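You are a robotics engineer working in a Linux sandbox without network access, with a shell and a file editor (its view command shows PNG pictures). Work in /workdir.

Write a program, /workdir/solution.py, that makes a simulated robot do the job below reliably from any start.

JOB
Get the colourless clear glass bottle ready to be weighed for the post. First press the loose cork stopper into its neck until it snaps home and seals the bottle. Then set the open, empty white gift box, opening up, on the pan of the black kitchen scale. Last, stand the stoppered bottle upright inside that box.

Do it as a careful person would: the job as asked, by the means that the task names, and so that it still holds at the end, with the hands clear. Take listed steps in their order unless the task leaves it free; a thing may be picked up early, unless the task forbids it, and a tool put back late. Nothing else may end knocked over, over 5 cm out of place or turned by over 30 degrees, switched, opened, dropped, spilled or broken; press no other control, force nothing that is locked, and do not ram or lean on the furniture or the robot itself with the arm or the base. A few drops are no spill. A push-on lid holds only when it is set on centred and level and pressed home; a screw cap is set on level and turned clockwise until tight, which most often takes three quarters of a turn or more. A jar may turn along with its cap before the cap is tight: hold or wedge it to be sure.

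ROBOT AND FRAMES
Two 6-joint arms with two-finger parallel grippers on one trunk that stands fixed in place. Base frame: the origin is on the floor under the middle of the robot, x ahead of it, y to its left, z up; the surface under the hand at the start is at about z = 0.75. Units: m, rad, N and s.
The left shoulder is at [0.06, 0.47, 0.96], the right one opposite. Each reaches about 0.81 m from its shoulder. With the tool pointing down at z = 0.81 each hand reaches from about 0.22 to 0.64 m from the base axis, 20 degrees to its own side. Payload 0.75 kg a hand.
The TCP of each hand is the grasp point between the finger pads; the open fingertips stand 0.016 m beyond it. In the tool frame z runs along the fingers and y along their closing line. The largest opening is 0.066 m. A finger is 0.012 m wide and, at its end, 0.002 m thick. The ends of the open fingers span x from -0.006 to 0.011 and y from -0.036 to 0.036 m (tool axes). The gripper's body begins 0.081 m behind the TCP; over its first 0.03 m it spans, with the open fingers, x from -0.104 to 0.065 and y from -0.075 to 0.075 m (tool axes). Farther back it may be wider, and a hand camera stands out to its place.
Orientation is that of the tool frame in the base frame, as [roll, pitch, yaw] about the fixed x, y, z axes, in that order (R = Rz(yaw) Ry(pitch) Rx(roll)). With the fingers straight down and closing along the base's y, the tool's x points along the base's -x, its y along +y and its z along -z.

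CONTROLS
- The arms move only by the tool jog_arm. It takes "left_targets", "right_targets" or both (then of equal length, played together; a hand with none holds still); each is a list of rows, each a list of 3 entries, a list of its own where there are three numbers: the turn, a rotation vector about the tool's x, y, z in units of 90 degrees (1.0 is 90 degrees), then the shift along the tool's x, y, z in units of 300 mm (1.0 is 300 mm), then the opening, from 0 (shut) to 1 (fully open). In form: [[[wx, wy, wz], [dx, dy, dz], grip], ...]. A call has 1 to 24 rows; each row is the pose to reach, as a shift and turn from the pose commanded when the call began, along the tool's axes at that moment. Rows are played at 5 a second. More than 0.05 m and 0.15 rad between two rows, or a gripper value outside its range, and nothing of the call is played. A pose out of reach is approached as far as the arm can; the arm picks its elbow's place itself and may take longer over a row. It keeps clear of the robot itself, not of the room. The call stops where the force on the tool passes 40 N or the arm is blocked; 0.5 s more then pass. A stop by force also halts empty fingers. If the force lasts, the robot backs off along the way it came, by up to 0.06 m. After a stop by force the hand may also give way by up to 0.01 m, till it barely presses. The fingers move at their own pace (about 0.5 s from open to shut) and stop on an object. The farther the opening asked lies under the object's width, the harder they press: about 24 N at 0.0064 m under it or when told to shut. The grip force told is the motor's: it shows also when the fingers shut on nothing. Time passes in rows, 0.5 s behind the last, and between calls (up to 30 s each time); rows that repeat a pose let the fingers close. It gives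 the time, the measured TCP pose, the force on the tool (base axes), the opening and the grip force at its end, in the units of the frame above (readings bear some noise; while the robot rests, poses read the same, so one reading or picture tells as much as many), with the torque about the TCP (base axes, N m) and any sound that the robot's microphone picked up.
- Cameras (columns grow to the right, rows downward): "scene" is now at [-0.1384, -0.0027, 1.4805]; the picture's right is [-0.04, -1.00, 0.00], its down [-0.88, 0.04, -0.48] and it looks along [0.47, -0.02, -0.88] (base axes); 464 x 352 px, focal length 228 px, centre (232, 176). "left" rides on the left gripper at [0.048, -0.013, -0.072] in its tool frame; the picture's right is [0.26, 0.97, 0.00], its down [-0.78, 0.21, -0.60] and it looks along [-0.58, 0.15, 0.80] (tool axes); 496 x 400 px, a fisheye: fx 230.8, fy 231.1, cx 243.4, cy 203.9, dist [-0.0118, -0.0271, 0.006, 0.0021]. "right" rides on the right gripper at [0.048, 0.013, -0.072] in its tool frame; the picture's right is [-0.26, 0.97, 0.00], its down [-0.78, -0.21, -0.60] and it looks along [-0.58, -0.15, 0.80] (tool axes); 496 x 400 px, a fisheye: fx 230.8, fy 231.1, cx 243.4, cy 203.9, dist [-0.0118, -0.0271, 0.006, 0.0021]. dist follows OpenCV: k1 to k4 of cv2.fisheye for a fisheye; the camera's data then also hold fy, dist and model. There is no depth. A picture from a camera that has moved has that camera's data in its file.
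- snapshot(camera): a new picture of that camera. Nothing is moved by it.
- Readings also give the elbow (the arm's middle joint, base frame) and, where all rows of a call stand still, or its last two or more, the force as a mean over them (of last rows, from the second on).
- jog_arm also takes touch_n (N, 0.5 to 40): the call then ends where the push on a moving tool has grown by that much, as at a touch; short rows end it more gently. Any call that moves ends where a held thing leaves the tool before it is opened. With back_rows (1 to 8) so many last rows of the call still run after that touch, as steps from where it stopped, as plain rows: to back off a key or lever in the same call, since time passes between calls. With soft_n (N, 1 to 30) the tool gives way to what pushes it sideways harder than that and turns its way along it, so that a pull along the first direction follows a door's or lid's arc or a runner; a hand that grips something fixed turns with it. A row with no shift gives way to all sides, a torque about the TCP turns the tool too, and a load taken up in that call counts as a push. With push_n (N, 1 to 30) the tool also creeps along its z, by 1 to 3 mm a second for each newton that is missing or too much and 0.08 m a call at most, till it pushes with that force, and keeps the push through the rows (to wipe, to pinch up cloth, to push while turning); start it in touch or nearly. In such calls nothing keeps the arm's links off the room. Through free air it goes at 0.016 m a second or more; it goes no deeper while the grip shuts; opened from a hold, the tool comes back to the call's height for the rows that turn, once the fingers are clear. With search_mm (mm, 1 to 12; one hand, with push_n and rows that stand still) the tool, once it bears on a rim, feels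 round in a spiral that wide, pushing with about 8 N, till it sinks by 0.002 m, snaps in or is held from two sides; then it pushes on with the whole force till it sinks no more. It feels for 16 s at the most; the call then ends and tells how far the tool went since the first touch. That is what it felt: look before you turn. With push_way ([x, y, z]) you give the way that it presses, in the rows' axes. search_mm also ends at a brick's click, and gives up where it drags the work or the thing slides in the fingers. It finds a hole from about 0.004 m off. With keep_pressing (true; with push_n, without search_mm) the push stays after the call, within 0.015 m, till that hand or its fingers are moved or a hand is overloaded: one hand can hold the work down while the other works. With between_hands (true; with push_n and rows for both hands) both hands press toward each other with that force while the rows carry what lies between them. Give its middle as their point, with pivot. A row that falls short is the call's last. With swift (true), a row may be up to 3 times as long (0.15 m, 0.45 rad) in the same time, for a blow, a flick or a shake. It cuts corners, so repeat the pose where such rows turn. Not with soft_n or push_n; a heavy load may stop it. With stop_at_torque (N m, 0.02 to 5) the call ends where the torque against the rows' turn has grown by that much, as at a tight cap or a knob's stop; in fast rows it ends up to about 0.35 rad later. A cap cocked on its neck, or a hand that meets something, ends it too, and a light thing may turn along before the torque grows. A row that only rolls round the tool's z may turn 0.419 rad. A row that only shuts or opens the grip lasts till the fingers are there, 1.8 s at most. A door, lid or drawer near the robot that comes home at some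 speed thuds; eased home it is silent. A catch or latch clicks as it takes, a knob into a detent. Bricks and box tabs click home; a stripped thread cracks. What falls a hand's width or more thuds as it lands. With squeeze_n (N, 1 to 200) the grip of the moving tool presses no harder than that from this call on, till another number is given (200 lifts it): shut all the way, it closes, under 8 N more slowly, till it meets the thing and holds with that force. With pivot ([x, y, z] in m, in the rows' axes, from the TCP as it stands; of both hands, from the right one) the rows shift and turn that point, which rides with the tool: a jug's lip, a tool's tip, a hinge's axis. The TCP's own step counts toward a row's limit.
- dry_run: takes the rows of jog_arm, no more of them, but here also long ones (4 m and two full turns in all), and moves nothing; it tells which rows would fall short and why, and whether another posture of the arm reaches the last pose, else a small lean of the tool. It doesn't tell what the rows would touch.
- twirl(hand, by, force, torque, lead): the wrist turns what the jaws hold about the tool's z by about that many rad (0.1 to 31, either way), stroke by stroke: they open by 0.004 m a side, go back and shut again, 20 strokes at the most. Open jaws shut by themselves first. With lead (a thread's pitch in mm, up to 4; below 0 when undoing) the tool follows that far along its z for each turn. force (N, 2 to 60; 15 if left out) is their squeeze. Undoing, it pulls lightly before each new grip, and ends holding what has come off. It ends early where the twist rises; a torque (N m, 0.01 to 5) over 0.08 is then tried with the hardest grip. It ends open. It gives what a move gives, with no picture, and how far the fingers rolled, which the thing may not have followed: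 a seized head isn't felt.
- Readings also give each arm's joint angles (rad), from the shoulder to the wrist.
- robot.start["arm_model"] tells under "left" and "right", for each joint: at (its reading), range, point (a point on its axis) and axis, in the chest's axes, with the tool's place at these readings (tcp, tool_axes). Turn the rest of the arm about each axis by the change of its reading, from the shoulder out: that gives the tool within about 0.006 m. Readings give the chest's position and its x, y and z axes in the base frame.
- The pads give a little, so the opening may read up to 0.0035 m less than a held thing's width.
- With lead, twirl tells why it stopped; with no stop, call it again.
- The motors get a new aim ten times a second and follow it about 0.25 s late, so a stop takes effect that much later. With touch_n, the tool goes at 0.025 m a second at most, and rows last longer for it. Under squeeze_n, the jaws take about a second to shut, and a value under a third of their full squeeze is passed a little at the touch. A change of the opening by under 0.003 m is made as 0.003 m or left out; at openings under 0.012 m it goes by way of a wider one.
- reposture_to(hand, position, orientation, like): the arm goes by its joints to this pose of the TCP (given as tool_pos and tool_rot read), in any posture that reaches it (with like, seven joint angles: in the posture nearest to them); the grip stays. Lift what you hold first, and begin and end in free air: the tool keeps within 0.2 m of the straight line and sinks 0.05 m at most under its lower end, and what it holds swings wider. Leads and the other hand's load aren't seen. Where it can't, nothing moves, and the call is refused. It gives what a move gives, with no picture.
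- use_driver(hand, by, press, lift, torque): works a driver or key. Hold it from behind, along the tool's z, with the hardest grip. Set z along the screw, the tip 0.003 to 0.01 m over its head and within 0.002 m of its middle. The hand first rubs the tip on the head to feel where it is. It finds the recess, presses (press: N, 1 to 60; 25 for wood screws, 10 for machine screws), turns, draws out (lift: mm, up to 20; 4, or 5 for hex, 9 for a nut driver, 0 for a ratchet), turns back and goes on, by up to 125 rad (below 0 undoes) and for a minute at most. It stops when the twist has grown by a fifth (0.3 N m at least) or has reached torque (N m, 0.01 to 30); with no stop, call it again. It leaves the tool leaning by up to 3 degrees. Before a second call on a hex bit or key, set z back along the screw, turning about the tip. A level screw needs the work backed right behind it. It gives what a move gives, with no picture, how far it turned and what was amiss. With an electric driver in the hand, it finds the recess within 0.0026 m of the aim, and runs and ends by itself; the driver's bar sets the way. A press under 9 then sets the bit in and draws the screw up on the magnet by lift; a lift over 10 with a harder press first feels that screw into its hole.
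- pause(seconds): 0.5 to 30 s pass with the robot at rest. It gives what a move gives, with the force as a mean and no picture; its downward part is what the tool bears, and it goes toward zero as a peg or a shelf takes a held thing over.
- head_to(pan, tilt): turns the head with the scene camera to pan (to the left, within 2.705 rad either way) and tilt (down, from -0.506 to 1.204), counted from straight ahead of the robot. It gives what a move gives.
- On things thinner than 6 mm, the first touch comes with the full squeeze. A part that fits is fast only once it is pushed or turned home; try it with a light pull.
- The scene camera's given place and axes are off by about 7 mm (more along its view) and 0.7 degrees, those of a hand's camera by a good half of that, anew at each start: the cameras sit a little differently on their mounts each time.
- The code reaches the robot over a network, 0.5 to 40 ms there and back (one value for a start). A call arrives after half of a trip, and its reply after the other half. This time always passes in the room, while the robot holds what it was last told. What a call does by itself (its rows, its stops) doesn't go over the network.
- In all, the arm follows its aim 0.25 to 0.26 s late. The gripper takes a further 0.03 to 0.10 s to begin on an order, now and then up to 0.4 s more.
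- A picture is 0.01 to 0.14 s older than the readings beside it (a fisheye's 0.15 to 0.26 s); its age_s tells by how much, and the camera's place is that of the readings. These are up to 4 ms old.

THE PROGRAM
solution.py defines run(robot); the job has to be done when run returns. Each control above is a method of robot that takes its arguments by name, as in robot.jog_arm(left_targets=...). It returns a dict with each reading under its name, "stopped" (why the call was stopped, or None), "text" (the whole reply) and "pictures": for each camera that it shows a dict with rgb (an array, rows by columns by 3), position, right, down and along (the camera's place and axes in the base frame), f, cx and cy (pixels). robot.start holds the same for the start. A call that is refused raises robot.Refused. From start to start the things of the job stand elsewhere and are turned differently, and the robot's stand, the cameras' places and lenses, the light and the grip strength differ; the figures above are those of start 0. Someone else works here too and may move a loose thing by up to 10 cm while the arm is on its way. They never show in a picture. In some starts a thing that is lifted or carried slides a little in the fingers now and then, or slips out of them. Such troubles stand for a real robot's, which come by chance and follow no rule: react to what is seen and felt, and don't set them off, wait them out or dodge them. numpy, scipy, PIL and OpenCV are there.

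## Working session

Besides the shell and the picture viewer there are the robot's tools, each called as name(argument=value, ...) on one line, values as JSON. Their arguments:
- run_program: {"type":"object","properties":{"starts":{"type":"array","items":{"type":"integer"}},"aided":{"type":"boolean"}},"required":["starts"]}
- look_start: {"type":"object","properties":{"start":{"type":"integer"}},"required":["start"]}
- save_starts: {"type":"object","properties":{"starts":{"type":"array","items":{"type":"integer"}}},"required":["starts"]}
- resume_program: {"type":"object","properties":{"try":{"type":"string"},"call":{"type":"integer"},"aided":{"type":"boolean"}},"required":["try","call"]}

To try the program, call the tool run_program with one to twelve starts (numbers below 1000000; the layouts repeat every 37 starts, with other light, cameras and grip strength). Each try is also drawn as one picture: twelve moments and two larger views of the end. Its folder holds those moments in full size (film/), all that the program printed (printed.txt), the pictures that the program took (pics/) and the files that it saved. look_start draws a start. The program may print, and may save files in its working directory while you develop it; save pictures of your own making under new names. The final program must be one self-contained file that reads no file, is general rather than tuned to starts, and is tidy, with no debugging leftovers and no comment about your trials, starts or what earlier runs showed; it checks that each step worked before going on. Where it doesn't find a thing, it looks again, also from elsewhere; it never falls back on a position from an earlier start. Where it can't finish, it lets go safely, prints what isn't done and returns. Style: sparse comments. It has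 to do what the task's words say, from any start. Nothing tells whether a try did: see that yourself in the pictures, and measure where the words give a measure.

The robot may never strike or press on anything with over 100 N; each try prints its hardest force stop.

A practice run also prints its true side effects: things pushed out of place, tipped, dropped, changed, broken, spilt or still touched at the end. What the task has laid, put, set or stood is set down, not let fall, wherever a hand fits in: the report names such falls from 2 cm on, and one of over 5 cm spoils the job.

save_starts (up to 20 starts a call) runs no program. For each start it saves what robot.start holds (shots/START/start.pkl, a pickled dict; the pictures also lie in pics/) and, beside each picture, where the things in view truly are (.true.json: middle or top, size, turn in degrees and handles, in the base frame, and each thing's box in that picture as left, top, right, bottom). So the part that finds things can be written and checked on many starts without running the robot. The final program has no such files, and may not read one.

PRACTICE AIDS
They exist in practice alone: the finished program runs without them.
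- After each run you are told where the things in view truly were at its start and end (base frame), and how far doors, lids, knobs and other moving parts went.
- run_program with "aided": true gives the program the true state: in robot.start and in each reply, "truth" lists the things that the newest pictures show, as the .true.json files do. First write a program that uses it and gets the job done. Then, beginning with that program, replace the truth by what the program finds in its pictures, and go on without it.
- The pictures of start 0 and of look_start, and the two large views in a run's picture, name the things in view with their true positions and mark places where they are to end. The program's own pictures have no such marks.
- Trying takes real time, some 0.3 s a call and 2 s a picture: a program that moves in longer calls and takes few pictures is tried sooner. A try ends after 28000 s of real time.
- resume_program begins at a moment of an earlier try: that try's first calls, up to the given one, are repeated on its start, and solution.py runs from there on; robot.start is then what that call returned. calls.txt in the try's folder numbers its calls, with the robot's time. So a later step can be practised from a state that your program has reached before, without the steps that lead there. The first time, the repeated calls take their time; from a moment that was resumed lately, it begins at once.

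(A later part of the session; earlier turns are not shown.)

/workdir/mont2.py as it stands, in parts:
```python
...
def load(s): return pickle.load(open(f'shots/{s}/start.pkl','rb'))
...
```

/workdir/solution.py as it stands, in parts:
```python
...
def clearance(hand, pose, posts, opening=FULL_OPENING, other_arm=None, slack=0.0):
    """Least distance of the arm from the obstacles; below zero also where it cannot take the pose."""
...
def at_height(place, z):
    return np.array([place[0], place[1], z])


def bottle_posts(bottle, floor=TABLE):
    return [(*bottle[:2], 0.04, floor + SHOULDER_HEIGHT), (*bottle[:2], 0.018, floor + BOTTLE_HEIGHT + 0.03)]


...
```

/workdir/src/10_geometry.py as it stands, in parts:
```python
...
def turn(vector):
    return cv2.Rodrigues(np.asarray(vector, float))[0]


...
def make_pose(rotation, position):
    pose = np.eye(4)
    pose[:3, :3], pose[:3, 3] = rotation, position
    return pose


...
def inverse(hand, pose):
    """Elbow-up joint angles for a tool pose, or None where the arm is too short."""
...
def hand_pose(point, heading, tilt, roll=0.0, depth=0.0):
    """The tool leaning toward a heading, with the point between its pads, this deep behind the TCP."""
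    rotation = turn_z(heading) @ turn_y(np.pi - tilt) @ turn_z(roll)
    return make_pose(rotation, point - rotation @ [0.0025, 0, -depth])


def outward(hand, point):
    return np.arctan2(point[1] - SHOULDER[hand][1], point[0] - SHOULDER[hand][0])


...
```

View /workdir/v/a.png

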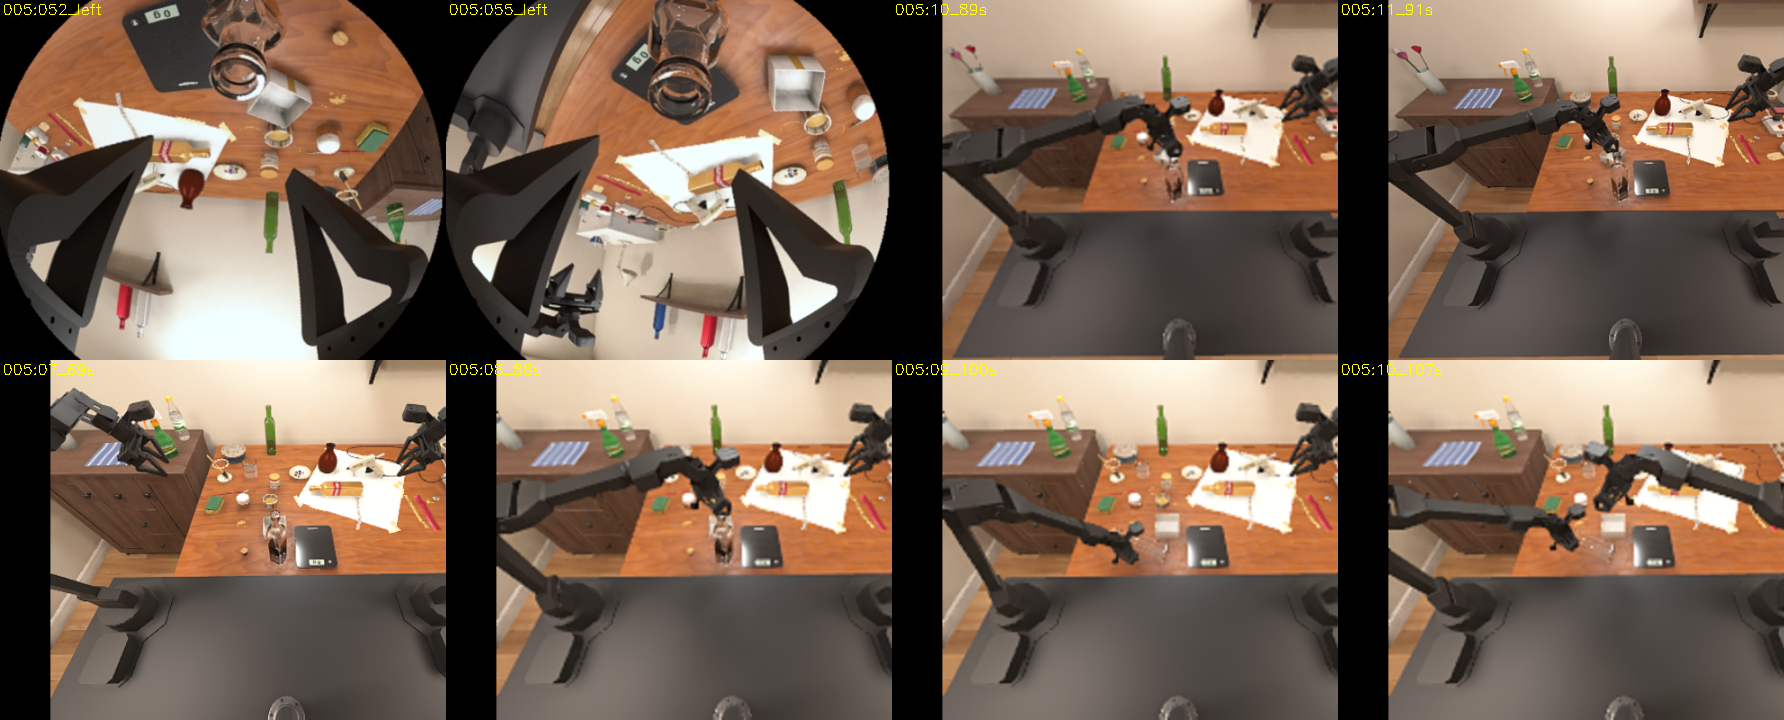

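```bash
cd /workdir; cat > dev/jl.py <<'E'
import sys,pickle; sys.path.insert(0,'dev')
exec(open('src/10_geometry.py').read())
np.set_printoptions(precision=1,suppress=True,linewidth=200,formatter={'float':lambda x:f'{x:6.1f}'})
def series(run,h):
    L=pickle.load(open(f'runs/{run}/log.pkl','rb'))
    rp=lambda o:make_pose(Rotation.from_euler('xyz',o[h+'_tool_rot']).as_matrix(),o[h+'_tool_pos'])
    C=rp(L[0][2]); out=[]
    for i,(n,k,o) in enumerate(L):
        if h+'_targets' not in k: continue
        w,d,g=k[h+'_targets'][-1]; C=C@make_pose(turn(np.array(w)*np.pi/2),np.array(d)*.3)
        if o['stopped']: C=rp(o)
        out.append((i,inverse(h,C),inverse(h,rp(o)),C,rp(o)))
    return out
if __name__=='__main__':
    S=series(sys.argv[1],sys.argv[2]); a,b=int(sys.argv[3]),int(sys.argv[4])
    for p,s in zip(S,S[1:]):
        if a<=s[0]<=b: print(s[0],'dcmd',(s[1]-p[1])*1e3,'dq',(s[2]-p[2])*1e3,'lead',(s[1]-s[2])*1e3)
E
python3 dev/jl.py 005_start12 left 65 103; python3 - <<'E'
exec(open('/workdir/solution.py').read())
b=np.array([.281,.107,0]);c=np.array([.32,.17,0]);h='left';r=np.radians
print([round(clearance(h,hand_pose(at_height(c,.7735),outward(h,c)+r(a),r(20)),bottle_posts(b)),3) for a in range(-60,61,10)])
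E
```

```text
65 dcmd [   1.6    0.9   85.3   -4.2  -84.9    2.2] dq [  -0.1    0.7   72.8   -0.4  -80.5    2.3] lead [   3.4    7.5    6.4   -8.0   -4.3    1.6]
66 dcmd [   1.7    0.2   12.4   -3.7   -4.4   -0.3] dq [   0.8   -1.0   14.8  -10.0  -10.1    1.5] lead [   4.2    8.7    4.0   -1.7    1.4   -0.2]
67 dcmd [   0.8    1.0   -2.2    6.3    5.6   -2.1] dq [   0.2    0.7    1.6    8.8    0.8   -6.6] lead [   4.8    9.1    0.2   -4.3    6.3    4.3]
68 dcmd [   0.0    0.0    0.0    0.0    0.0    0.0] dq [   0.0   -0.0    0.7   -0.0   -0.7    0.0] lead [   4.8    9.1   -0.5   -4.3    6.9    4.2]
71 dcmd [   0.5    0.5   52.1   -2.6  -51.0    4.8] dq [   0.7   -0.2   52.3   -0.6  -47.2    1.2] lead [   4.6    9.7   -0.7   -6.2    3.0    7.8]
72 dcmd [  -0.2    0.2    0.3   -1.9   -3.9    3.4] dq [   0.9    1.1    0.1   -2.4    0.1    9.2] lead [   3.5    8.8   -0.6   -5.7   -1.0    2.1]
73 dcmd [  -1.1   -0.9    0.2    0.4   -4.1   -5.7] dq [  -0.1   -1.0    1.5   -3.4   -1.8   -3.4] lead [   2.5    8.8   -1.9   -1.9   -3.3   -0.3]
74 dcmd [  -1.0    0.0   -1.3    3.9   -2.3   -2.4] dq [   0.4    1.1   -0.5    4.3   -8.5   -0.9] lead [   1.1    7.8   -2.7   -2.4    2.9   -1.8]
75 dcmd [  -1.4   -1.0   -0.8   -0.4    6.2   -1.5] dq [  -0.6   -0.1    0.1    1.6    1.0    0.6] lead [   0.2    6.8   -3.6   -4.4    8.1   -3.9]
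76 dcmd [  -0.8   -1.0   -0.9   -2.1    5.2   -2.1] dq [   0.8   -0.5    1.2   -2.6    5.3    1.5] lead [  -1.3    6.4   -5.8   -3.9    8.0   -7.5]
77 dcmd [   0.0    0.0    0.0   -0.0    0.0    0.0] dq [  -0.1   -0.4    0.9    0.0   -0.4   -0.1] lead [  -1.2    6.8   -6.7   -3.9    8.4   -7.5]
79 dcmd [  -2.5   -9.5    8.4    0.9   -1.6   -4.6] dq [  -1.6    0.6   -0.9    0.6    1.3   -1.8] lead [  -2.2   -3.3    2.6   -3.7    5.5  -10.3]
80 dcmd [  -0.9  -10.1    9.2    0.3   -2.8   -2.9] dq [  -4.0   -0.0   12.7    3.0   -0.2  -15.4] lead [   0.9  -13.3   -0.9   -6.4    2.9    2.2]
81 dcmd [   3.2   -9.7   -3.9   -2.9   -2.5   12.7] dq [   1.6   -5.5   -0.8   -4.5   -0.3   13.6] lead [   2.5  -17.6   -3.9   -4.9    0.8    1.3]
82 dcmd [   1.5   -4.4   -2.9    1.7   -2.3   -1.0] dq [   1.2   -1.6   -1.1    0.8   -1.2    0.9] lead [   2.9  -20.3   -5.7   -3.9   -0.4   -0.6]
83 dcmd [   0.3   -2.8   -1.7    1.0   -1.1   -2.0] dq [  -0.1   -1.5   -0.1    1.2   -1.3   -0.5] lead [   3.4  -21.6   -7.2   -4.1   -0.2   -2.0]
84 dcmd [   0.0   -0.0    0.0   -0.0    0.0   -0.0] dq [   1.3   -1.1    0.8   -2.6   -1.7    2.3] lead [   2.1  -20.5   -8.1   -1.5    1.5   -4.3]
86 dcmd [  -1.9    1.0   -3.8    2.9    2.1   -4.8] dq [  -0.1   -3.0   -1.1    2.6   -0.1   -6.7] lead [   0.3  -16.4  -10.8   -1.2    3.7   -2.5]
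87 dcmd [  -1.6    3.9   -2.6    0.1    2.2    1.9] dq [   0.2    0.6   -3.7    2.9    0.2    0.0] lead [  -1.5  -13.1   -9.6   -4.0    5.7   -0.6]
88 dcmd [  -1.8    3.3    1.2   -2.8    2.0    1.8] dq [  -0.8    0.4   -8.1   -4.9   10.8    5.4] lead [  -2.5  -10.2   -0.3   -1.8   -3.1   -4.3]
89 dcmd [  -1.1    2.9    9.3    2.2   -8.8   -3.6] dq [  -0.4   -0.8    9.2    1.3  -13.3   -0.4] lead [  -3.2   -6.5   -0.2   -0.9    1.5   -7.4]
90 dcmd [  -0.6    3.8    0.0    0.9    4.6   -3.2] dq [  -0.1   -0.4    1.8    0.0   -1.4   -0.1] lead [  -3.7   -2.2   -2.0   -0.0    7.4  -10.6]
91 dcmd [  -0.5    4.3   -1.9    0.8    6.0   -3.1] dq [  -5.3   -0.1    0.4    9.9    3.5  -17.3] lead [   1.1    2.2   -4.3   -9.1    9.9    3.6]
92 dcmd [  -0.0   -0.0   -0.0    0.0    0.0   -0.0] dq [   0.0    0.6   -0.6   -0.1    1.0    0.0] lead [   1.1    1.6   -3.6   -9.1    8.9    3.6]
95 dcmd [   4.7    4.0    2.8   -8.9   -3.0   14.1] dq [   0.9    0.1    0.4   -6.5    3.7    9.7] lead [   4.9    5.5   -1.2  -11.5    2.3    8.1]
96 dcmd [   3.9    3.9    3.7   -2.5   -8.0    4.6] dq [   3.6   -0.4    1.4   -2.2   -0.9    6.1] lead [   5.2    9.8    1.0  -11.8   -4.8    6.6]
97 dcmd [   0.3    4.4    3.2   -0.4   -8.2   -1.4] dq [   4.1    2.5    0.6   -9.8   -7.3    4.2] lead [   1.4   11.7    3.6   -2.4   -5.8    1.0]
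99 dcmd [  -3.8    2.0    5.0    9.4   -3.5   -5.8] dq [   0.2    2.8   -0.1    5.8    1.7    1.6] lead [  -2.7   11.0    8.8    1.3  -10.9   -6.4]
100 dcmd [  -4.0   -0.5    9.1    3.6   -9.2   -7.3] dq [  -7.3   -0.5   12.9   10.8  -16.7  -18.9] lead [   0.6   11.0    5.0   -5.9   -3.5    5.2]
101 dcmd [   3.1    0.5    7.0   -7.0   -3.8   11.6] dq [   1.1    1.2    7.9   -8.7   -2.9   13.0] lead [   2.6   10.2    4.2   -4.2   -4.3    3.9]
103 dcmd [   2.0   -0.2    9.2    1.6  -11.5   -1.3] dq [   3.1   -1.0    8.9   -3.5  -11.8    4.7] lead [   1.5   11.0    4.4    0.8   -4.0   -2.2]
[np.float64(-0.036), np.float64(-0.034), np.float64(-0.029), np.float64(-0.023), np.float64(-0.017), np.float64(-0.01), np.float64(-0.02), np.float64(-0.03), np.float64(-0.04), np.float64(-0.04), np.float64(-0.04), np.float64(-0.04), np.float64(-0.043)]
```

```bash
cd /workdir; ls; ls src dev runs; wc -l src/* dev/*.py
```

```text
dev
dump.py
mont.py
mont2.py
pics
runs
shots
solution.py
src
start0
v
dev:
base0.py
base1.py
consts.py
e1.py
e2.py
e3.py
geo.py
jl.py
kin.py
kin2.py
map.pkl
map2.pkl
mont.py
sfm.py
sfm1.pkl
sfm2.py
sfm3.pkl
sfm3.py
sfm4.py
stiff.py
tcal.py
tips.py
tplan.py
wrap.py

runs:
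003_start2
004_start17
004_start2
004_start21
005_start12
005_start2
005_start21

src:
10_geometry.py
20_views.py
40_motion.py
50_plans.py
  124 src/10_geometry.py
  140 src/20_views.py
  169 src/40_motion.py
   82 src/50_plans.py
   28 dev/base0.py
   59 dev/base1.py
    2 dev/consts.py
   36 dev/e1.py
   26 dev/e2.py
   80 dev/e3.py
   41 dev/geo.py
   17 dev/jl.py
   28 dev/kin.py
   19 dev/kin2.py
   10 dev/mont.py
   38 dev/sfm.py
   44 dev/sfm2.py
   30 dev/sfm3.py
   47 dev/sfm4.py
   18 dev/stiff.py
   23 dev/tcal.py
   19 dev/tips.py
   10 dev/tplan.py
   28 dev/wrap.py
 1118 total
```

```bash
cd /workdir; cat src/10_geometry.py src/20_views.py
```

```text
"""Cork the clear bottle, set the gift box on the scale and stand the bottle in the box."""
import itertools

import cv2
import numpy as np
from scipy.optimize import least_squares
from scipy.spatial.transform import Rotation

TABLE = 0.75
HANDS = ("left", "right")
OTHER = {"left": "right", "right": "left"}
SIDE = {"left": 1, "right": -1}
SHOULDER = {hand: np.array([0.06, 0.47 * SIDE[hand], 0.96]) for hand in HANDS}
UPPER_ARM, FOREARM, HAND_LENGTH, ELBOW_KINK = 0.3058, 0.3, 0.2, 0.196
JOINT_MIN = np.array([-2.9, -1.7, 0.55, -2.8, 0.2, -2.8])
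JOINT_MAX = np.array([2.9, 1.1, 3.0, 2.8, 2.08, 2.8])
FULL_OPENING = 0.066
FINGERTIPS = np.array([[0.0085, -0.0337, 0.016], [0.0085, 0.0337, 0.016]])
STAND_FRONT, STAND_TOP = 0.17, 0.85
Z = np.array([0.0, 0.0, 1.0])

# x, y, z, heading, tilt and roll of the left hand, mirrored for the right; the last is the parking pose.
SURVEY = [(0.27, 0.28, 1.14, -50, 38, 0), (0.22, 0.10, 1.14, -30, 25, 0), (0.31, 0.17, 1.14, 5, 8, 0),
          (0.42, 0.06, 1.17, -60, 45, 130), (0.45, 0.16, 1.13, -25, 12, 0), (0.47, 0.22, 1.13, -110, 18, 0),
          (0.40, 0.36, 1.13, -75, 28, 0)]


class Trouble(Exception):
    """A step did not work out."""


# Geometry. A pose is a 4x4 matrix in the base frame.

def turn(vector):
    return cv2.Rodrigues(np.asarray(vector, float))[0]


def turn_vector(matrix):
    return Rotation.from_matrix(matrix).as_rotvec()


def turn_y(angle):
    return turn([0, angle, 0])


def turn_z(angle):
    return turn([0, 0, angle])


def make_pose(rotation, position):
    pose = np.eye(4)
    pose[:3, :3], pose[:3, 3] = rotation, position
    return pose


def shifted(pose, shift):
    return make_pose(pose[:3, :3], pose[:3, 3] + shift)


def transform(pose, points):
    return np.asarray(points) @ pose[:3, :3].T + pose[:3, 3]


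def unit(vectors):
    return vectors / (np.linalg.norm(vectors, axis=-1, keepdims=True) + 1e-12)


def elbow_of(hand, q):
    return SHOULDER[hand] + UPPER_ARM * (turn_z(q[0]) @ turn_y(q[1] + ELBOW_KINK))[:, 2]


def forward(hand, q):
    forearm = turn_z(q[0]) @ turn_y(q[1] + q[2])
    tool = forearm @ turn_z(q[3]) @ turn_y(q[4]) @ turn_z(q[5])
    return make_pose(tool, elbow_of(hand, q) + FOREARM * forearm[:, 2] + HAND_LENGTH * tool[:, 2])


def inverse(hand, pose):
    """Elbow-up joint angles for a tool pose, or None where the arm is too short."""
    wrist = pose[:3, 3] - HAND_LENGTH * pose[:3, 2] - SHOULDER[hand]
    reach = np.linalg.norm(wrist)
    if not 0.1 < reach < UPPER_ARM + FOREARM:
        return None
    swing = np.arctan2(wrist[1], wrist[0])
    rise = np.arccos((UPPER_ARM ** 2 + reach ** 2 - FOREARM ** 2) / (2 * UPPER_ARM * reach))
    shoulder = np.arccos(wrist[2] / reach) - rise - ELBOW_KINK
    elbow = np.arccos((reach ** 2 - UPPER_ARM ** 2 - FOREARM ** 2) / (2 * UPPER_ARM * FOREARM)) + ELBOW_KINK
    rest = (turn_z(swing) @ turn_y(shoulder + elbow)).T @ pose[:3, :3]
    return np.array([swing, shoulder, elbow, np.arctan2(rest[1, 2], rest[0, 2]),
                     np.arccos(np.clip(rest[2, 2], -1, 1)), np.arctan2(rest[2, 1], -rest[2, 0])])


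def hand_pose(point, heading, tilt, roll=0.0, depth=0.0):
    """The tool leaning toward a heading, with the point between its pads, this deep behind the TCP."""
    rotation = turn_z(heading) @ turn_y(np.pi - tilt) @ turn_z(roll)
    return make_pose(rotation, point - rotation @ [0.0025, 0, -depth])


def outward(hand, point):
    return np.arctan2(point[1] - SHOULDER[hand][1], point[0] - SHOULDER[hand][0])


def gap(a, b):
    """Distance and angle between two poses."""
    return np.linalg.norm(a[:3, 3] - b[:3, 3]), np.arccos(np.clip(((a * b)[:3, :3].sum() - 1) / 2, -1, 1))


def straight(a, b, step):
    distance, angle = gap(a, b)
    count = 1 + int(max(distance, 0.33 * angle) / step)
    twist = turn_vector(b[:3, :3] @ a[:3, :3].T)
    return [make_pose(turn(t * twist) @ a[:3, :3], a[:3, 3] + t * (b - a)[:3, 3])
            for t in np.arange(1, count + 1) / count]


def by_joints(hand, a, b):
    count = 1 + int(np.abs(b - a).max() / 0.13)
    while True:
        poses = [forward(hand, q) for q in np.linspace(a, b, count + 1)]
        if (np.max([gap(*pair) for pair in zip(poses, poses[1:])], axis=0) < [0.04, 0.125]).all():
            return poses[1:]
        count += 1 + count // 6


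# Pictures and self-calibration.

class View:
    """One picture with its lens and the pose of its camera."""

    def __init__(self, camera, picture, tool=None):
        self.camera, self.tool, self.rgb = camera, tool, np.asarray(picture["rgb"])
        self.joints = None if tool is None else inverse(camera, tool)
        self.free = np.ones(self.rgb.shape[:2], np.uint8)
        axes = np.array([picture["right"], picture["down"], picture["along"]], float).T
        self.pose = self.read_pose = make_pose(Rotation.from_matrix(axes).as_matrix(), picture["position"])
        self.focal = np.array([picture["f"], picture.get("fy", picture["f"])])
        self.centre = np.array([picture["cx"], picture["cy"]]) - 0.5
        self.lens = np.r_[picture["dist"][::-1], 1.0] if picture.get("model") == "fisheye" else None

    def project(self, points):
        local = (points - self.pose[:3, 3]) @ self.pose[:3, :3]
        if self.lens is None:
            return local[..., :2] / np.maximum(local[..., 2:], 1e-3) * self.focal + self.centre
        angle = np.arctan2(np.hypot(local[..., 0], local[..., 1]), local[..., 2])
        radius = angle * np.polyval(self.lens, angle ** 2)
        return unit(local[..., :2]) * radius[..., None] * self.focal + self.centre

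    def bearings(self, pixels):
        flat = (pixels - self.centre) / self.focal
        radius = np.linalg.norm(flat, axis=-1, keepdims=True)
        angle = np.arctan(radius)
        if self.lens is not None:
            for _ in range(8):
                angle = radius / np.polyval(self.lens, angle ** 2)
        return np.concatenate([unit(flat) * np.sin(angle), np.cos(angle)], -1)


class Calibration:
    """Zero offsets of the joints, and mounting errors of the arms and the cameras."""

    SPREAD = np.array(2 * [[0.015, 0.01, 0.012, 0.04, 0.03, 0.04]]
                      + 2 * [[0.004, 0.004, 0.001, 0.004, 0.004, 0.004]]
                      + 2 * [[0.005, 0.005, 0.005, 0.003, 0.003, 0.004]]
                      + [[0.008, 0.008, 0.008, 0.005, 0.005, 0.007]])

    def __init__(self, values=np.zeros(42)):
        values = values.reshape(7, 6) * self.SPREAD
        errors = [make_pose(turn(row[:3]), row[3:]) for row in values[2:]]
        self.offsets = dict(zip(HANDS, values))
        self.bases = {hand: shifted(error, SHOULDER[hand] - error[:3, :3] @ SHOULDER[hand])
                      for hand, error in zip(HANDS, errors)}
        self.mounts = dict(zip(HANDS + ("scene",), errors[2:]))

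    def correction(self, hand, q):
        return self.bases[hand] @ forward(hand, q + self.offsets[hand]) @ np.linalg.inv(forward(hand, q))

    def camera_pose(self, view):
        pose = view.read_pose @ self.mounts[view.camera]
        return pose if view.camera == "scene" else self.correction(view.camera, view.joints) @ pose

    def as_read(self, hand, pose):
        q = inverse(hand, np.linalg.inv(self.bases[hand]) @ pose)
        if q is None:
            raise Trouble(f"a pose is out of the {hand} arm's reach")
        return forward(hand, q - self.offsets[hand])


def find_fingers(views):
    """What stays dark in all pictures of a hand camera: the mask of the rest, and the fingertips' bearings."""
    red = np.sort([view.rgb[..., 0] for view in views], axis=0)[-2].astype(np.float32)
    limit = 0.5 * (np.percentile(red[150:300, 60:440], 20) + np.median(red[40:120, 150:350]))
    free = cv2.morphologyEx((red > limit).astype(np.uint8), cv2.MORPH_OPEN, np.ones((11, 11), np.uint8))
    tips = []
    for tip in FINGERTIPS:
        corner = np.round(views[0].project(transform(views[0].tool, tip))).astype(int) - 30
        patch = cv2.resize(red[corner[1]:, corner[0]:][:60, :60], None, fx=4, fy=4, interpolation=cv2.INTER_CUBIC)
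        _, labels, stats, _ = cv2.connectedComponentsWithStats((patch < limit).astype(np.uint8))
        pixels = np.argwhere(labels == 1 + stats[1:, cv2.CC_STAT_AREA].argmax())[:, ::-1]
        end = pixels[np.argmin(pixels @ [0.4 * np.sign(tip[1]), 1])]
        tips.append(views[0].bearings(corner + (end + 0.5) / 4 - 0.5))
    return free, np.array(tips)


def features(view):
    grey = cv2.resize(cv2.cvtColor(view.rgb, cv2.COLOR_RGB2GRAY), None, fx=2, fy=2, interpolation=cv2.INTER_CUBIC)
    mask = cv2.resize(cv2.erode(view.free, np.ones((9, 9), np.uint8)), None, fx=2, fy=2)
    points, descriptors = cv2.SIFT_create(2000, contrastThreshold=0.015).detectAndCompute(grey, mask)
    fine = np.array([point.size < 20 for point in points])
    pixels = np.array([point.pt for point in points]) / 2 - 0.375
    return view.bearings(pixels[fine]), np.sqrt(descriptors / descriptors.sum(1, keepdims=True))[fine]


def match_features(views):
    """For each match the two views' numbers and the two bearings."""
    found = [features(view) for view in views]
    pairs, bearings = [], []
    for i, j in itertools.combinations(range(len(views)), 2):
        likeness = found[i][1] @ found[j][1].T
        rows, partner = np.arange(len(likeness)), likeness.argmax(1)
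        best = likeness[rows, partner]
        mutual = likeness.max(0)[partner] <= best
        likeness[rows, partner] = 0
        good = mutual & (1 - best < 0.55 * (1 - likeness.max(1)))
        pairs += [(i, j)] * good.sum()
        bearings.append(np.stack([found[i][0][good], found[j][0][partner[good]]], 1))
    return np.array(pairs), np.concatenate(bearings)


def calibrate(views, tips):
    """Fit the calibration so that matched rays meet, the table is level and the fingertips are where seen."""
    pairs, bearings = match_features(views)
    on_tool = {view.camera: np.linalg.inv(view.tool) @ view.read_pose for view in views if view.camera in HANDS}

    def meeting(calibration, chosen):
        poses = np.array([calibration.camera_pose(view) for view in views])[pairs[chosen]]
        a, b = np.einsum("nkij,nkj->kni", poses[:, :, :3, :3], bearings[chosen])
        base = poses[:, 1, :3, 3] - poses[:, 0, :3, 3]
        normal, across_a, across_b = np.cross(a, b), np.cross(base, a), np.cross(base, b)
        miss = (base * normal).sum(1) / np.sqrt((across_a ** 2 + across_b ** 2).sum(1) + 1e-12)
        parallax = np.linalg.norm(normal, axis=1) + 1e-9
        depth = (across_b * normal).sum(1) / parallax ** 2
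        return miss, poses[:, 0, 2, 3] + depth * a[:, 2] - TABLE, parallax, depth

    def residuals(values, chosen, on_table, noise):
        calibration = Calibration(values)
        miss, height, parallax, depth = meeting(calibration, chosen)
        fingers = [unit(transform(np.linalg.inv(on_tool[hand] @ calibration.mounts[hand]), FINGERTIPS)) - tips[hand]
                   for hand in HANDS]
        errors = np.r_[miss, 0.3 * (height * parallax / depth)[on_table]] / noise
        return np.r_[0.3 * np.sign(errors) * np.sqrt(np.log1p(errors ** 2)), np.ravel(fingers) / 0.002, values]

    values = np.zeros(42)
    for noise in (0.03, 0.008, 0.003, 0.002, 0.002):
        miss, height, parallax, depth = meeting(Calibration(values), slice(None))
        chosen = (np.abs(miss) < 4 * noise) & (depth > 0.1)
        level = np.inf
        if noise < 0.003:
            levels = np.arange(-0.008, 0.008, 0.0005)
            level = max(levels, key=lambda z: np.sum(chosen & (parallax > 0.25) & (np.abs(height - z) < 0.001)))
        on_table = ((np.abs(height - level) < 0.0015) & (parallax > 0.25))[chosen]
        values = least_squares(residuals, values, args=(chosen, on_table, noise), max_nfev=8).x
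    return Calibration(values), chosen.mean()
```

```bash
cd /workdir; cat src/40_motion.py src/50_plans.py dev/consts.py
```

```text
# Clearance. An arm is a set of balls (x, y, z, radius); an obstacle is a post (x, y, radius, top).

def arm_balls(hand, pose, q, opening=FULL_OPENING):
    balls = [[0.048, -0.013 * SIDE[hand], -0.078, 0.02], [-0.075, 0, -0.105, 0.036], [-0.045, 0, -0.135, 0.03],
             [0, 0, -0.105, 0.04], [0, 0, -0.15, 0.04], [0, 0, -0.2, 0.06]]
    for side in (-1, 1):
        balls.append([0, 0.048 * side, -0.105, 0.04])
        balls += [[0.002, side * (opening / 2 + out), z, radius] for out, z, radius in
                  ((0, 0.008, 0.008), (0.003, -0.015, 0.012), (0.01, -0.04, 0.018), (0.018, -0.065, 0.024))]
    balls = np.array(balls)
    balls[:, :3] = transform(pose, balls[:, :3])
    forearm = np.linspace(pose[:3, 3] - HAND_LENGTH * pose[:3, 2], elbow_of(hand, q), 7)[1:]
    return np.r_[balls, np.c_[forearm, np.full(6, 0.052)]]


def post_distance(balls, posts):
    posts = np.reshape(posts, (-1, 4))
    aside = np.linalg.norm(balls[:, None, :2] - posts[:, :2], axis=2) - posts[:, 2]
    above = balls[:, None, 2] - posts[:, 3]
    return (np.hypot(np.maximum(aside, 0), np.maximum(above, 0)) - balls[:, 3:]).min(initial=1.0)


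def clearance(hand, pose, posts, opening=FULL_OPENING, other_arm=None, slack=0.0):
    """Least distance of the arm from the obstacles; below zero also where it cannot take the pose."""
    q = inverse(hand, pose)
    if q is None or (q < JOINT_MIN - 2 * slack).any() or (q > JOINT_MAX + slack).any():
        return -1.0
    balls = arm_balls(hand, pose, q, opening)
    if (balls[:, 2] - balls[:, 3]).min() < TABLE + 0.003:
        return -1.0
    stand = np.hypot(np.maximum(balls[:, 0] - STAND_FRONT, 0), np.maximum(balls[:, 2] - STAND_TOP, 0))
    least = min(post_distance(balls, posts), (stand - balls[:, 3]).min())
    if other_arm is not None:
        apart = np.linalg.norm(balls[:, None, :3] - other_arm[:, :3], axis=2) - balls[:, 3:] - other_arm[:, 3]
        least = min(least, apart.min() - 0.01)
    return least


class Rig:
    """The robot, moved and read in the calibrated frame."""

    def __init__(self, robot):
        self.robot, self.reading = robot, robot.start
        self.calibration = Calibration()
        self.commanded = {hand: self.read_pose(hand) for hand in HANDS}
        self.opening = dict.fromkeys(HANDS, FULL_OPENING)
        self.free = {}
        self.heard = ""

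    def read_pose(self, hand):
        rotation = Rotation.from_euler("xyz", self.reading[f"{hand}_tool_rot"]).as_matrix()
        return make_pose(rotation, self.reading[f"{hand}_tool_pos"])

    def joints(self, hand):
        return np.delete(self.reading[f"{hand}_joint angles"], 2) * np.where([1, 0, 0, 1, 0, 1], -SIDE[hand], 1)

    def tool(self, hand):
        return self.calibration.correction(hand, self.joints(hand)) @ self.read_pose(hand)

    def width(self, hand):
        return self.reading[f"{hand}_gripper_width"]

    def other_arm(self, hand):
        other = OTHER[hand]
        return arm_balls(other, self.tool(other), self.joints(other))

    def look(self, camera):
        picture = self.robot.snapshot(camera=camera)["pictures"][camera]
        view = View(camera, picture, self.read_pose(camera) if camera in HANDS else None)
        view.pose = self.calibration.camera_pose(view)
        view.free = self.free.get(camera, view.free)
        return view

    def play(self, hand, poses, hold=0, **options):
        """Command these poses, given as the motors read them, one a row."""
        poses = poses + poses[-1:] * hold
        for first in range(0, len(poses), 24):
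            part = poses[first:first + 24]
            steps = np.linalg.inv(self.commanded[hand]) @ np.array(part)
            rows = [[(turn_vector(step[:3, :3]) / (np.pi / 2)).tolist(), (step[:3, 3] / 0.3).tolist(),
                     self.opening[hand] / FULL_OPENING] for step in steps]
            self.reading = self.robot.jog_arm(**{f"{hand}_targets": rows}, **options)
            self.commanded[hand] = part[-1]
            self.heard += self.reading["text"]
            if self.reading["stopped"] or "out of reach" in self.reading["text"]:
                self.commanded[hand] = self.read_pose(hand)
                raise Trouble(f"the {hand} arm was stopped ({self.reading['stopped'] or 'out of reach'})")

    def glide(self, hand, pose, step=0.02, hold=0):
        """Move straight, keeping the lead that the command has over the soft joints."""
        now, goal, command = self.read_pose(hand), self.calibration.as_read(hand, pose), self.commanded[hand]
        twist = turn(turn_vector(goal[:3, :3] @ now[:3, :3].T))
        aim = make_pose(twist @ command[:3, :3], (command + goal - now)[:3, 3])
        self.play(hand, straight(command, aim, step), hold)

    def settle(self, hand, pose, step=0.02, within=0.0015):
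        for _ in range(6):
            self.glide(hand, pose, step)
            if np.linalg.norm((self.tool(hand) - pose)[:3, 3] * [1, 1, 0.6]) < within:
                break

    def rest(self, hand):
        self.play(hand, [self.commanded[hand]])

    def grip(self, hand, opening, **options):
        self.opening[hand] = opening
        self.play(hand, [self.commanded[hand]], hold=2, **options)

    def travel(self, hand, pose, posts=()):
        """Go by the joints, round the obstacles."""
        start, goal = self.joints(hand), inverse(hand, self.calibration.as_read(hand, pose))
        other_arm = self.other_arm(hand)

        def room(q):
            tool = self.calibration.correction(hand, q) @ forward(hand, q)
            load = np.r_[tool[:3, 3] + 0.015 * tool[:3, 2], 0.025][None]
            return min(clearance(hand, tool, posts, self.width(hand), other_arm, slack=0.15),
                       post_distance(load, posts), tool[2, 3] - TABLE - 0.06)

        ends = [(forward(hand, q)[:3, 3], room(q) - 0.004) for q in (start, goal)]

        def clear(a, b):
            for q in np.linspace(a, b, 3 + int(np.abs((b - a) * [3, 3, 3, 1, 1, 1]).max() / 0.12))[1:]:
                here = forward(hand, q)[:3, 3]
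                if room(q) < min([0.035] + [least + 0.1 * np.linalg.norm(here - end) for end, least in ends]):
                    return False
            return True

        rng = np.random.default_rng(0)
        vias = start + rng.random((1500, 1)) * (goal - start) + rng.normal(0, 0.6, (1500, 6)) * rng.random((1500, 1))
        vias = sorted(vias, key=lambda q: sum(np.linalg.norm((q - end) * [2, 2, 2, 1, 1, 0.5]) for end in (start, goal)))
        for via in [(start + goal) / 2] + vias:
            if room(via) > 0 and clear(start, via) and clear(via, goal):
                path = by_joints(hand, start, via) + by_joints(hand, via, goal)
                return self.play(hand, straight(self.commanded[hand], path[0], 0.045) + path[1:], hold=3)
        raise Trouble(f"no clear way for the {hand} arm")

    def park(self, hand, posts=()):
        self.travel(hand, survey_pose(hand, SURVEY[-1]), posts)

    def survey(self, posts=()):
        """Pictures of the table from all round."""
        for hand in HANDS:
            self.park(hand, posts)
        views = []
        for hand, stop in itertools.product(HANDS, SURVEY):
            self.travel(hand, survey_pose(hand, stop), posts)
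            views.append(self.look(hand))
        return views + [self.look("scene")]

    def calibrate(self, views):
        tips = {}
        for hand in HANDS:
            self.free[hand], tips[hand] = find_fingers([view for view in views if view.camera == hand])
        for view in views:
            view.free = self.free.get(view.camera, view.free)
        self.calibration, agreement = calibrate(views, tips)
        for view in views:
            view.pose = self.calibration.camera_pose(view)
        if agreement < 0.5:
            raise Trouble("the cameras' pictures do not agree")


def survey_pose(hand, stop):
    x, y, z, heading, tilt, roll = stop
    side = SIDE[hand]
    return hand_pose(np.array([x, side * y, z]), *np.radians([side * heading, tilt, side * roll]))


# Choice of hand and grasp. A thing's place is (x, y, yaw).

def at_height(place, z):
    return np.array([place[0], place[1], z])


def bottle_posts(bottle, floor=TABLE):
    return [(*bottle[:2], 0.04, floor + SHOULDER_HEIGHT), (*bottle[:2], 0.018, floor + BOTTLE_HEIGHT + 0.03)]


def box_posts(box, floor=TABLE):
    return [(*box[:2], 0.07, floor + BOX_HEIGHT)]


def carried(grasp, start, place, rise):
    """The tool's pose when the thing that it grasped at `start` is at `place`, raised by `rise`."""
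    return make_pose(turn_z(place[2] - start[2]), at_height(place, rise)) @ shifted(grasp, -at_height(start, 0))


def off_square(angle):
    return (angle + np.pi / 4) % (np.pi / 2) - np.pi / 4


def path_is_clear(hand, poses, posts, opening, margin):
    path = poses[:1] + [pose for a, b in zip(poses, poses[1:]) for pose in straight(a, b, 0.03)]
    if any(clearance(hand, pose, posts, opening) < margin for pose in poses[::-1] + path):
        return False
    return np.abs(np.diff([inverse(hand, pose) for pose in path], axis=0)).max() < 0.6


def box_route(box, goal, bottle):
    """The box's places on its way to the goal, round the bottle."""
    def room(a, b):
        return np.linalg.norm(np.linspace(a[:2], b[:2], 20) - bottle[:2], axis=1).min()

    needed = min(0.135, room(box, box) - 0.002, room(goal, goal) - 0.002)
    vias = [box + [x, y, 0] for x, y in itertools.product(np.arange(-0.2, 0.21, 0.02), repeat=2)]
    vias = [via for via in vias if min(room(box, via), room(via, goal)) >= needed and via[0] > STAND_FRONT + 0.08]
    return min(vias, default=box, key=lambda via: 1.1 * np.hypot(*(via - box)[:2]) + np.hypot(*(via[:2] - goal[:2])))


def plan_box(box, goal, bottle):
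    """A pinch on one wall of the box and the poses that carry it over the goal."""
    via = box_route(box, goal, bottle)
    options = []
    for hand, quarter, wall, along, tilt in itertools.product(HANDS, range(4), (-1, 1), (0, -0.022), range(0, 55, 10)):
        heading = box[2] + quarter * np.pi / 2
        point = at_height(box, TABLE + BOX_HEIGHT - 0.014) + turn_z(heading) @ [along, wall * (BOX_WIDTH - 0.0035) / 2, 0]
        grasp = hand_pose(point, heading, np.radians(tilt))
        room = clearance(hand, grasp, bottle_posts(bottle), PINCH_OPENING)
        if room > 0.012:
            for steps in range(-8, 9):
                spin = off_square(goal[2] - box[2]) + steps * np.pi / 12
                cost = (abs(tilt - 10) / 40 - 12 * along + 0.25 * abs(spin) + abs(off_square(steps * np.pi / 12))
                        + 30 * max(0, 0.045 - room))
                options.append((cost, hand, grasp, np.r_[goal[:2], box[2] + spin]))
    for _, hand, grasp, end in sorted(options, key=lambda option: option[0]):
        way = [carried(grasp, box, place, BOX_LIFT) for place in (box, via, (via + end) / 2, end)]
        poses = [shifted(grasp, 0.08 * Z), grasp, *way, carried(grasp, box, end, -0.005), carried(grasp, box, end, 0.1)]
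        if path_is_clear(hand, poses, bottle_posts(bottle), PINCH_OPENING, 0.012):
            return hand, grasp, [box, via, (via + end) / 2, end]
    return None


def plan_bottle(bottle, goal, rise, posts, hands=HANDS):
    """A grasp of the bottle's neck, and the bottle's place at the goal, as square to it as may be."""
    neck = at_height(bottle, TABLE + NECK_GRIP_HEIGHT)
    options = []
    for hand, tilt, aside in itertools.product(hands, range(20, 90, 10), np.radians(np.arange(-45, 46, 15))):
        grasp = hand_pose(neck, outward(hand, bottle) + aside, np.radians(tilt), depth=0.004)
        if clearance(hand, grasp, bottle_posts(bottle)[:1]) > 0.003:
            for end_aside in np.radians(np.arange(-40, 41, 10)):
                yaw = bottle[2] + outward(hand, goal) + end_aside - outward(hand, bottle) - aside
                cost = abs(tilt - 50) / 50 + 0.4 * (abs(aside) + abs(end_aside)) + 1.5 * abs(off_square(yaw - goal[2]))
                options.append((cost, hand, grasp, np.r_[goal[:2], yaw]))
    for _, hand, grasp, end in sorted(options, key=lambda option: option[0]):
        way = [carried(grasp, bottle, place, rise + 0.02) for place in (bottle, end)]
        if path_is_clear(hand, [grasp, *way, carried(grasp, bottle, end, 0)], posts, FULL_OPENING, 0.01):
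            return hand, grasp, end
    return None


BOTTLE_HEIGHT, SHOULDER_HEIGHT, NECK_GRIP_HEIGHT = 0.277, 0.21, 0.247
BOX_WIDTH, BOX_HEIGHT, PINCH_OPENING, BOX_LIFT = 0.101, 0.052, 0.03, 0.045
```

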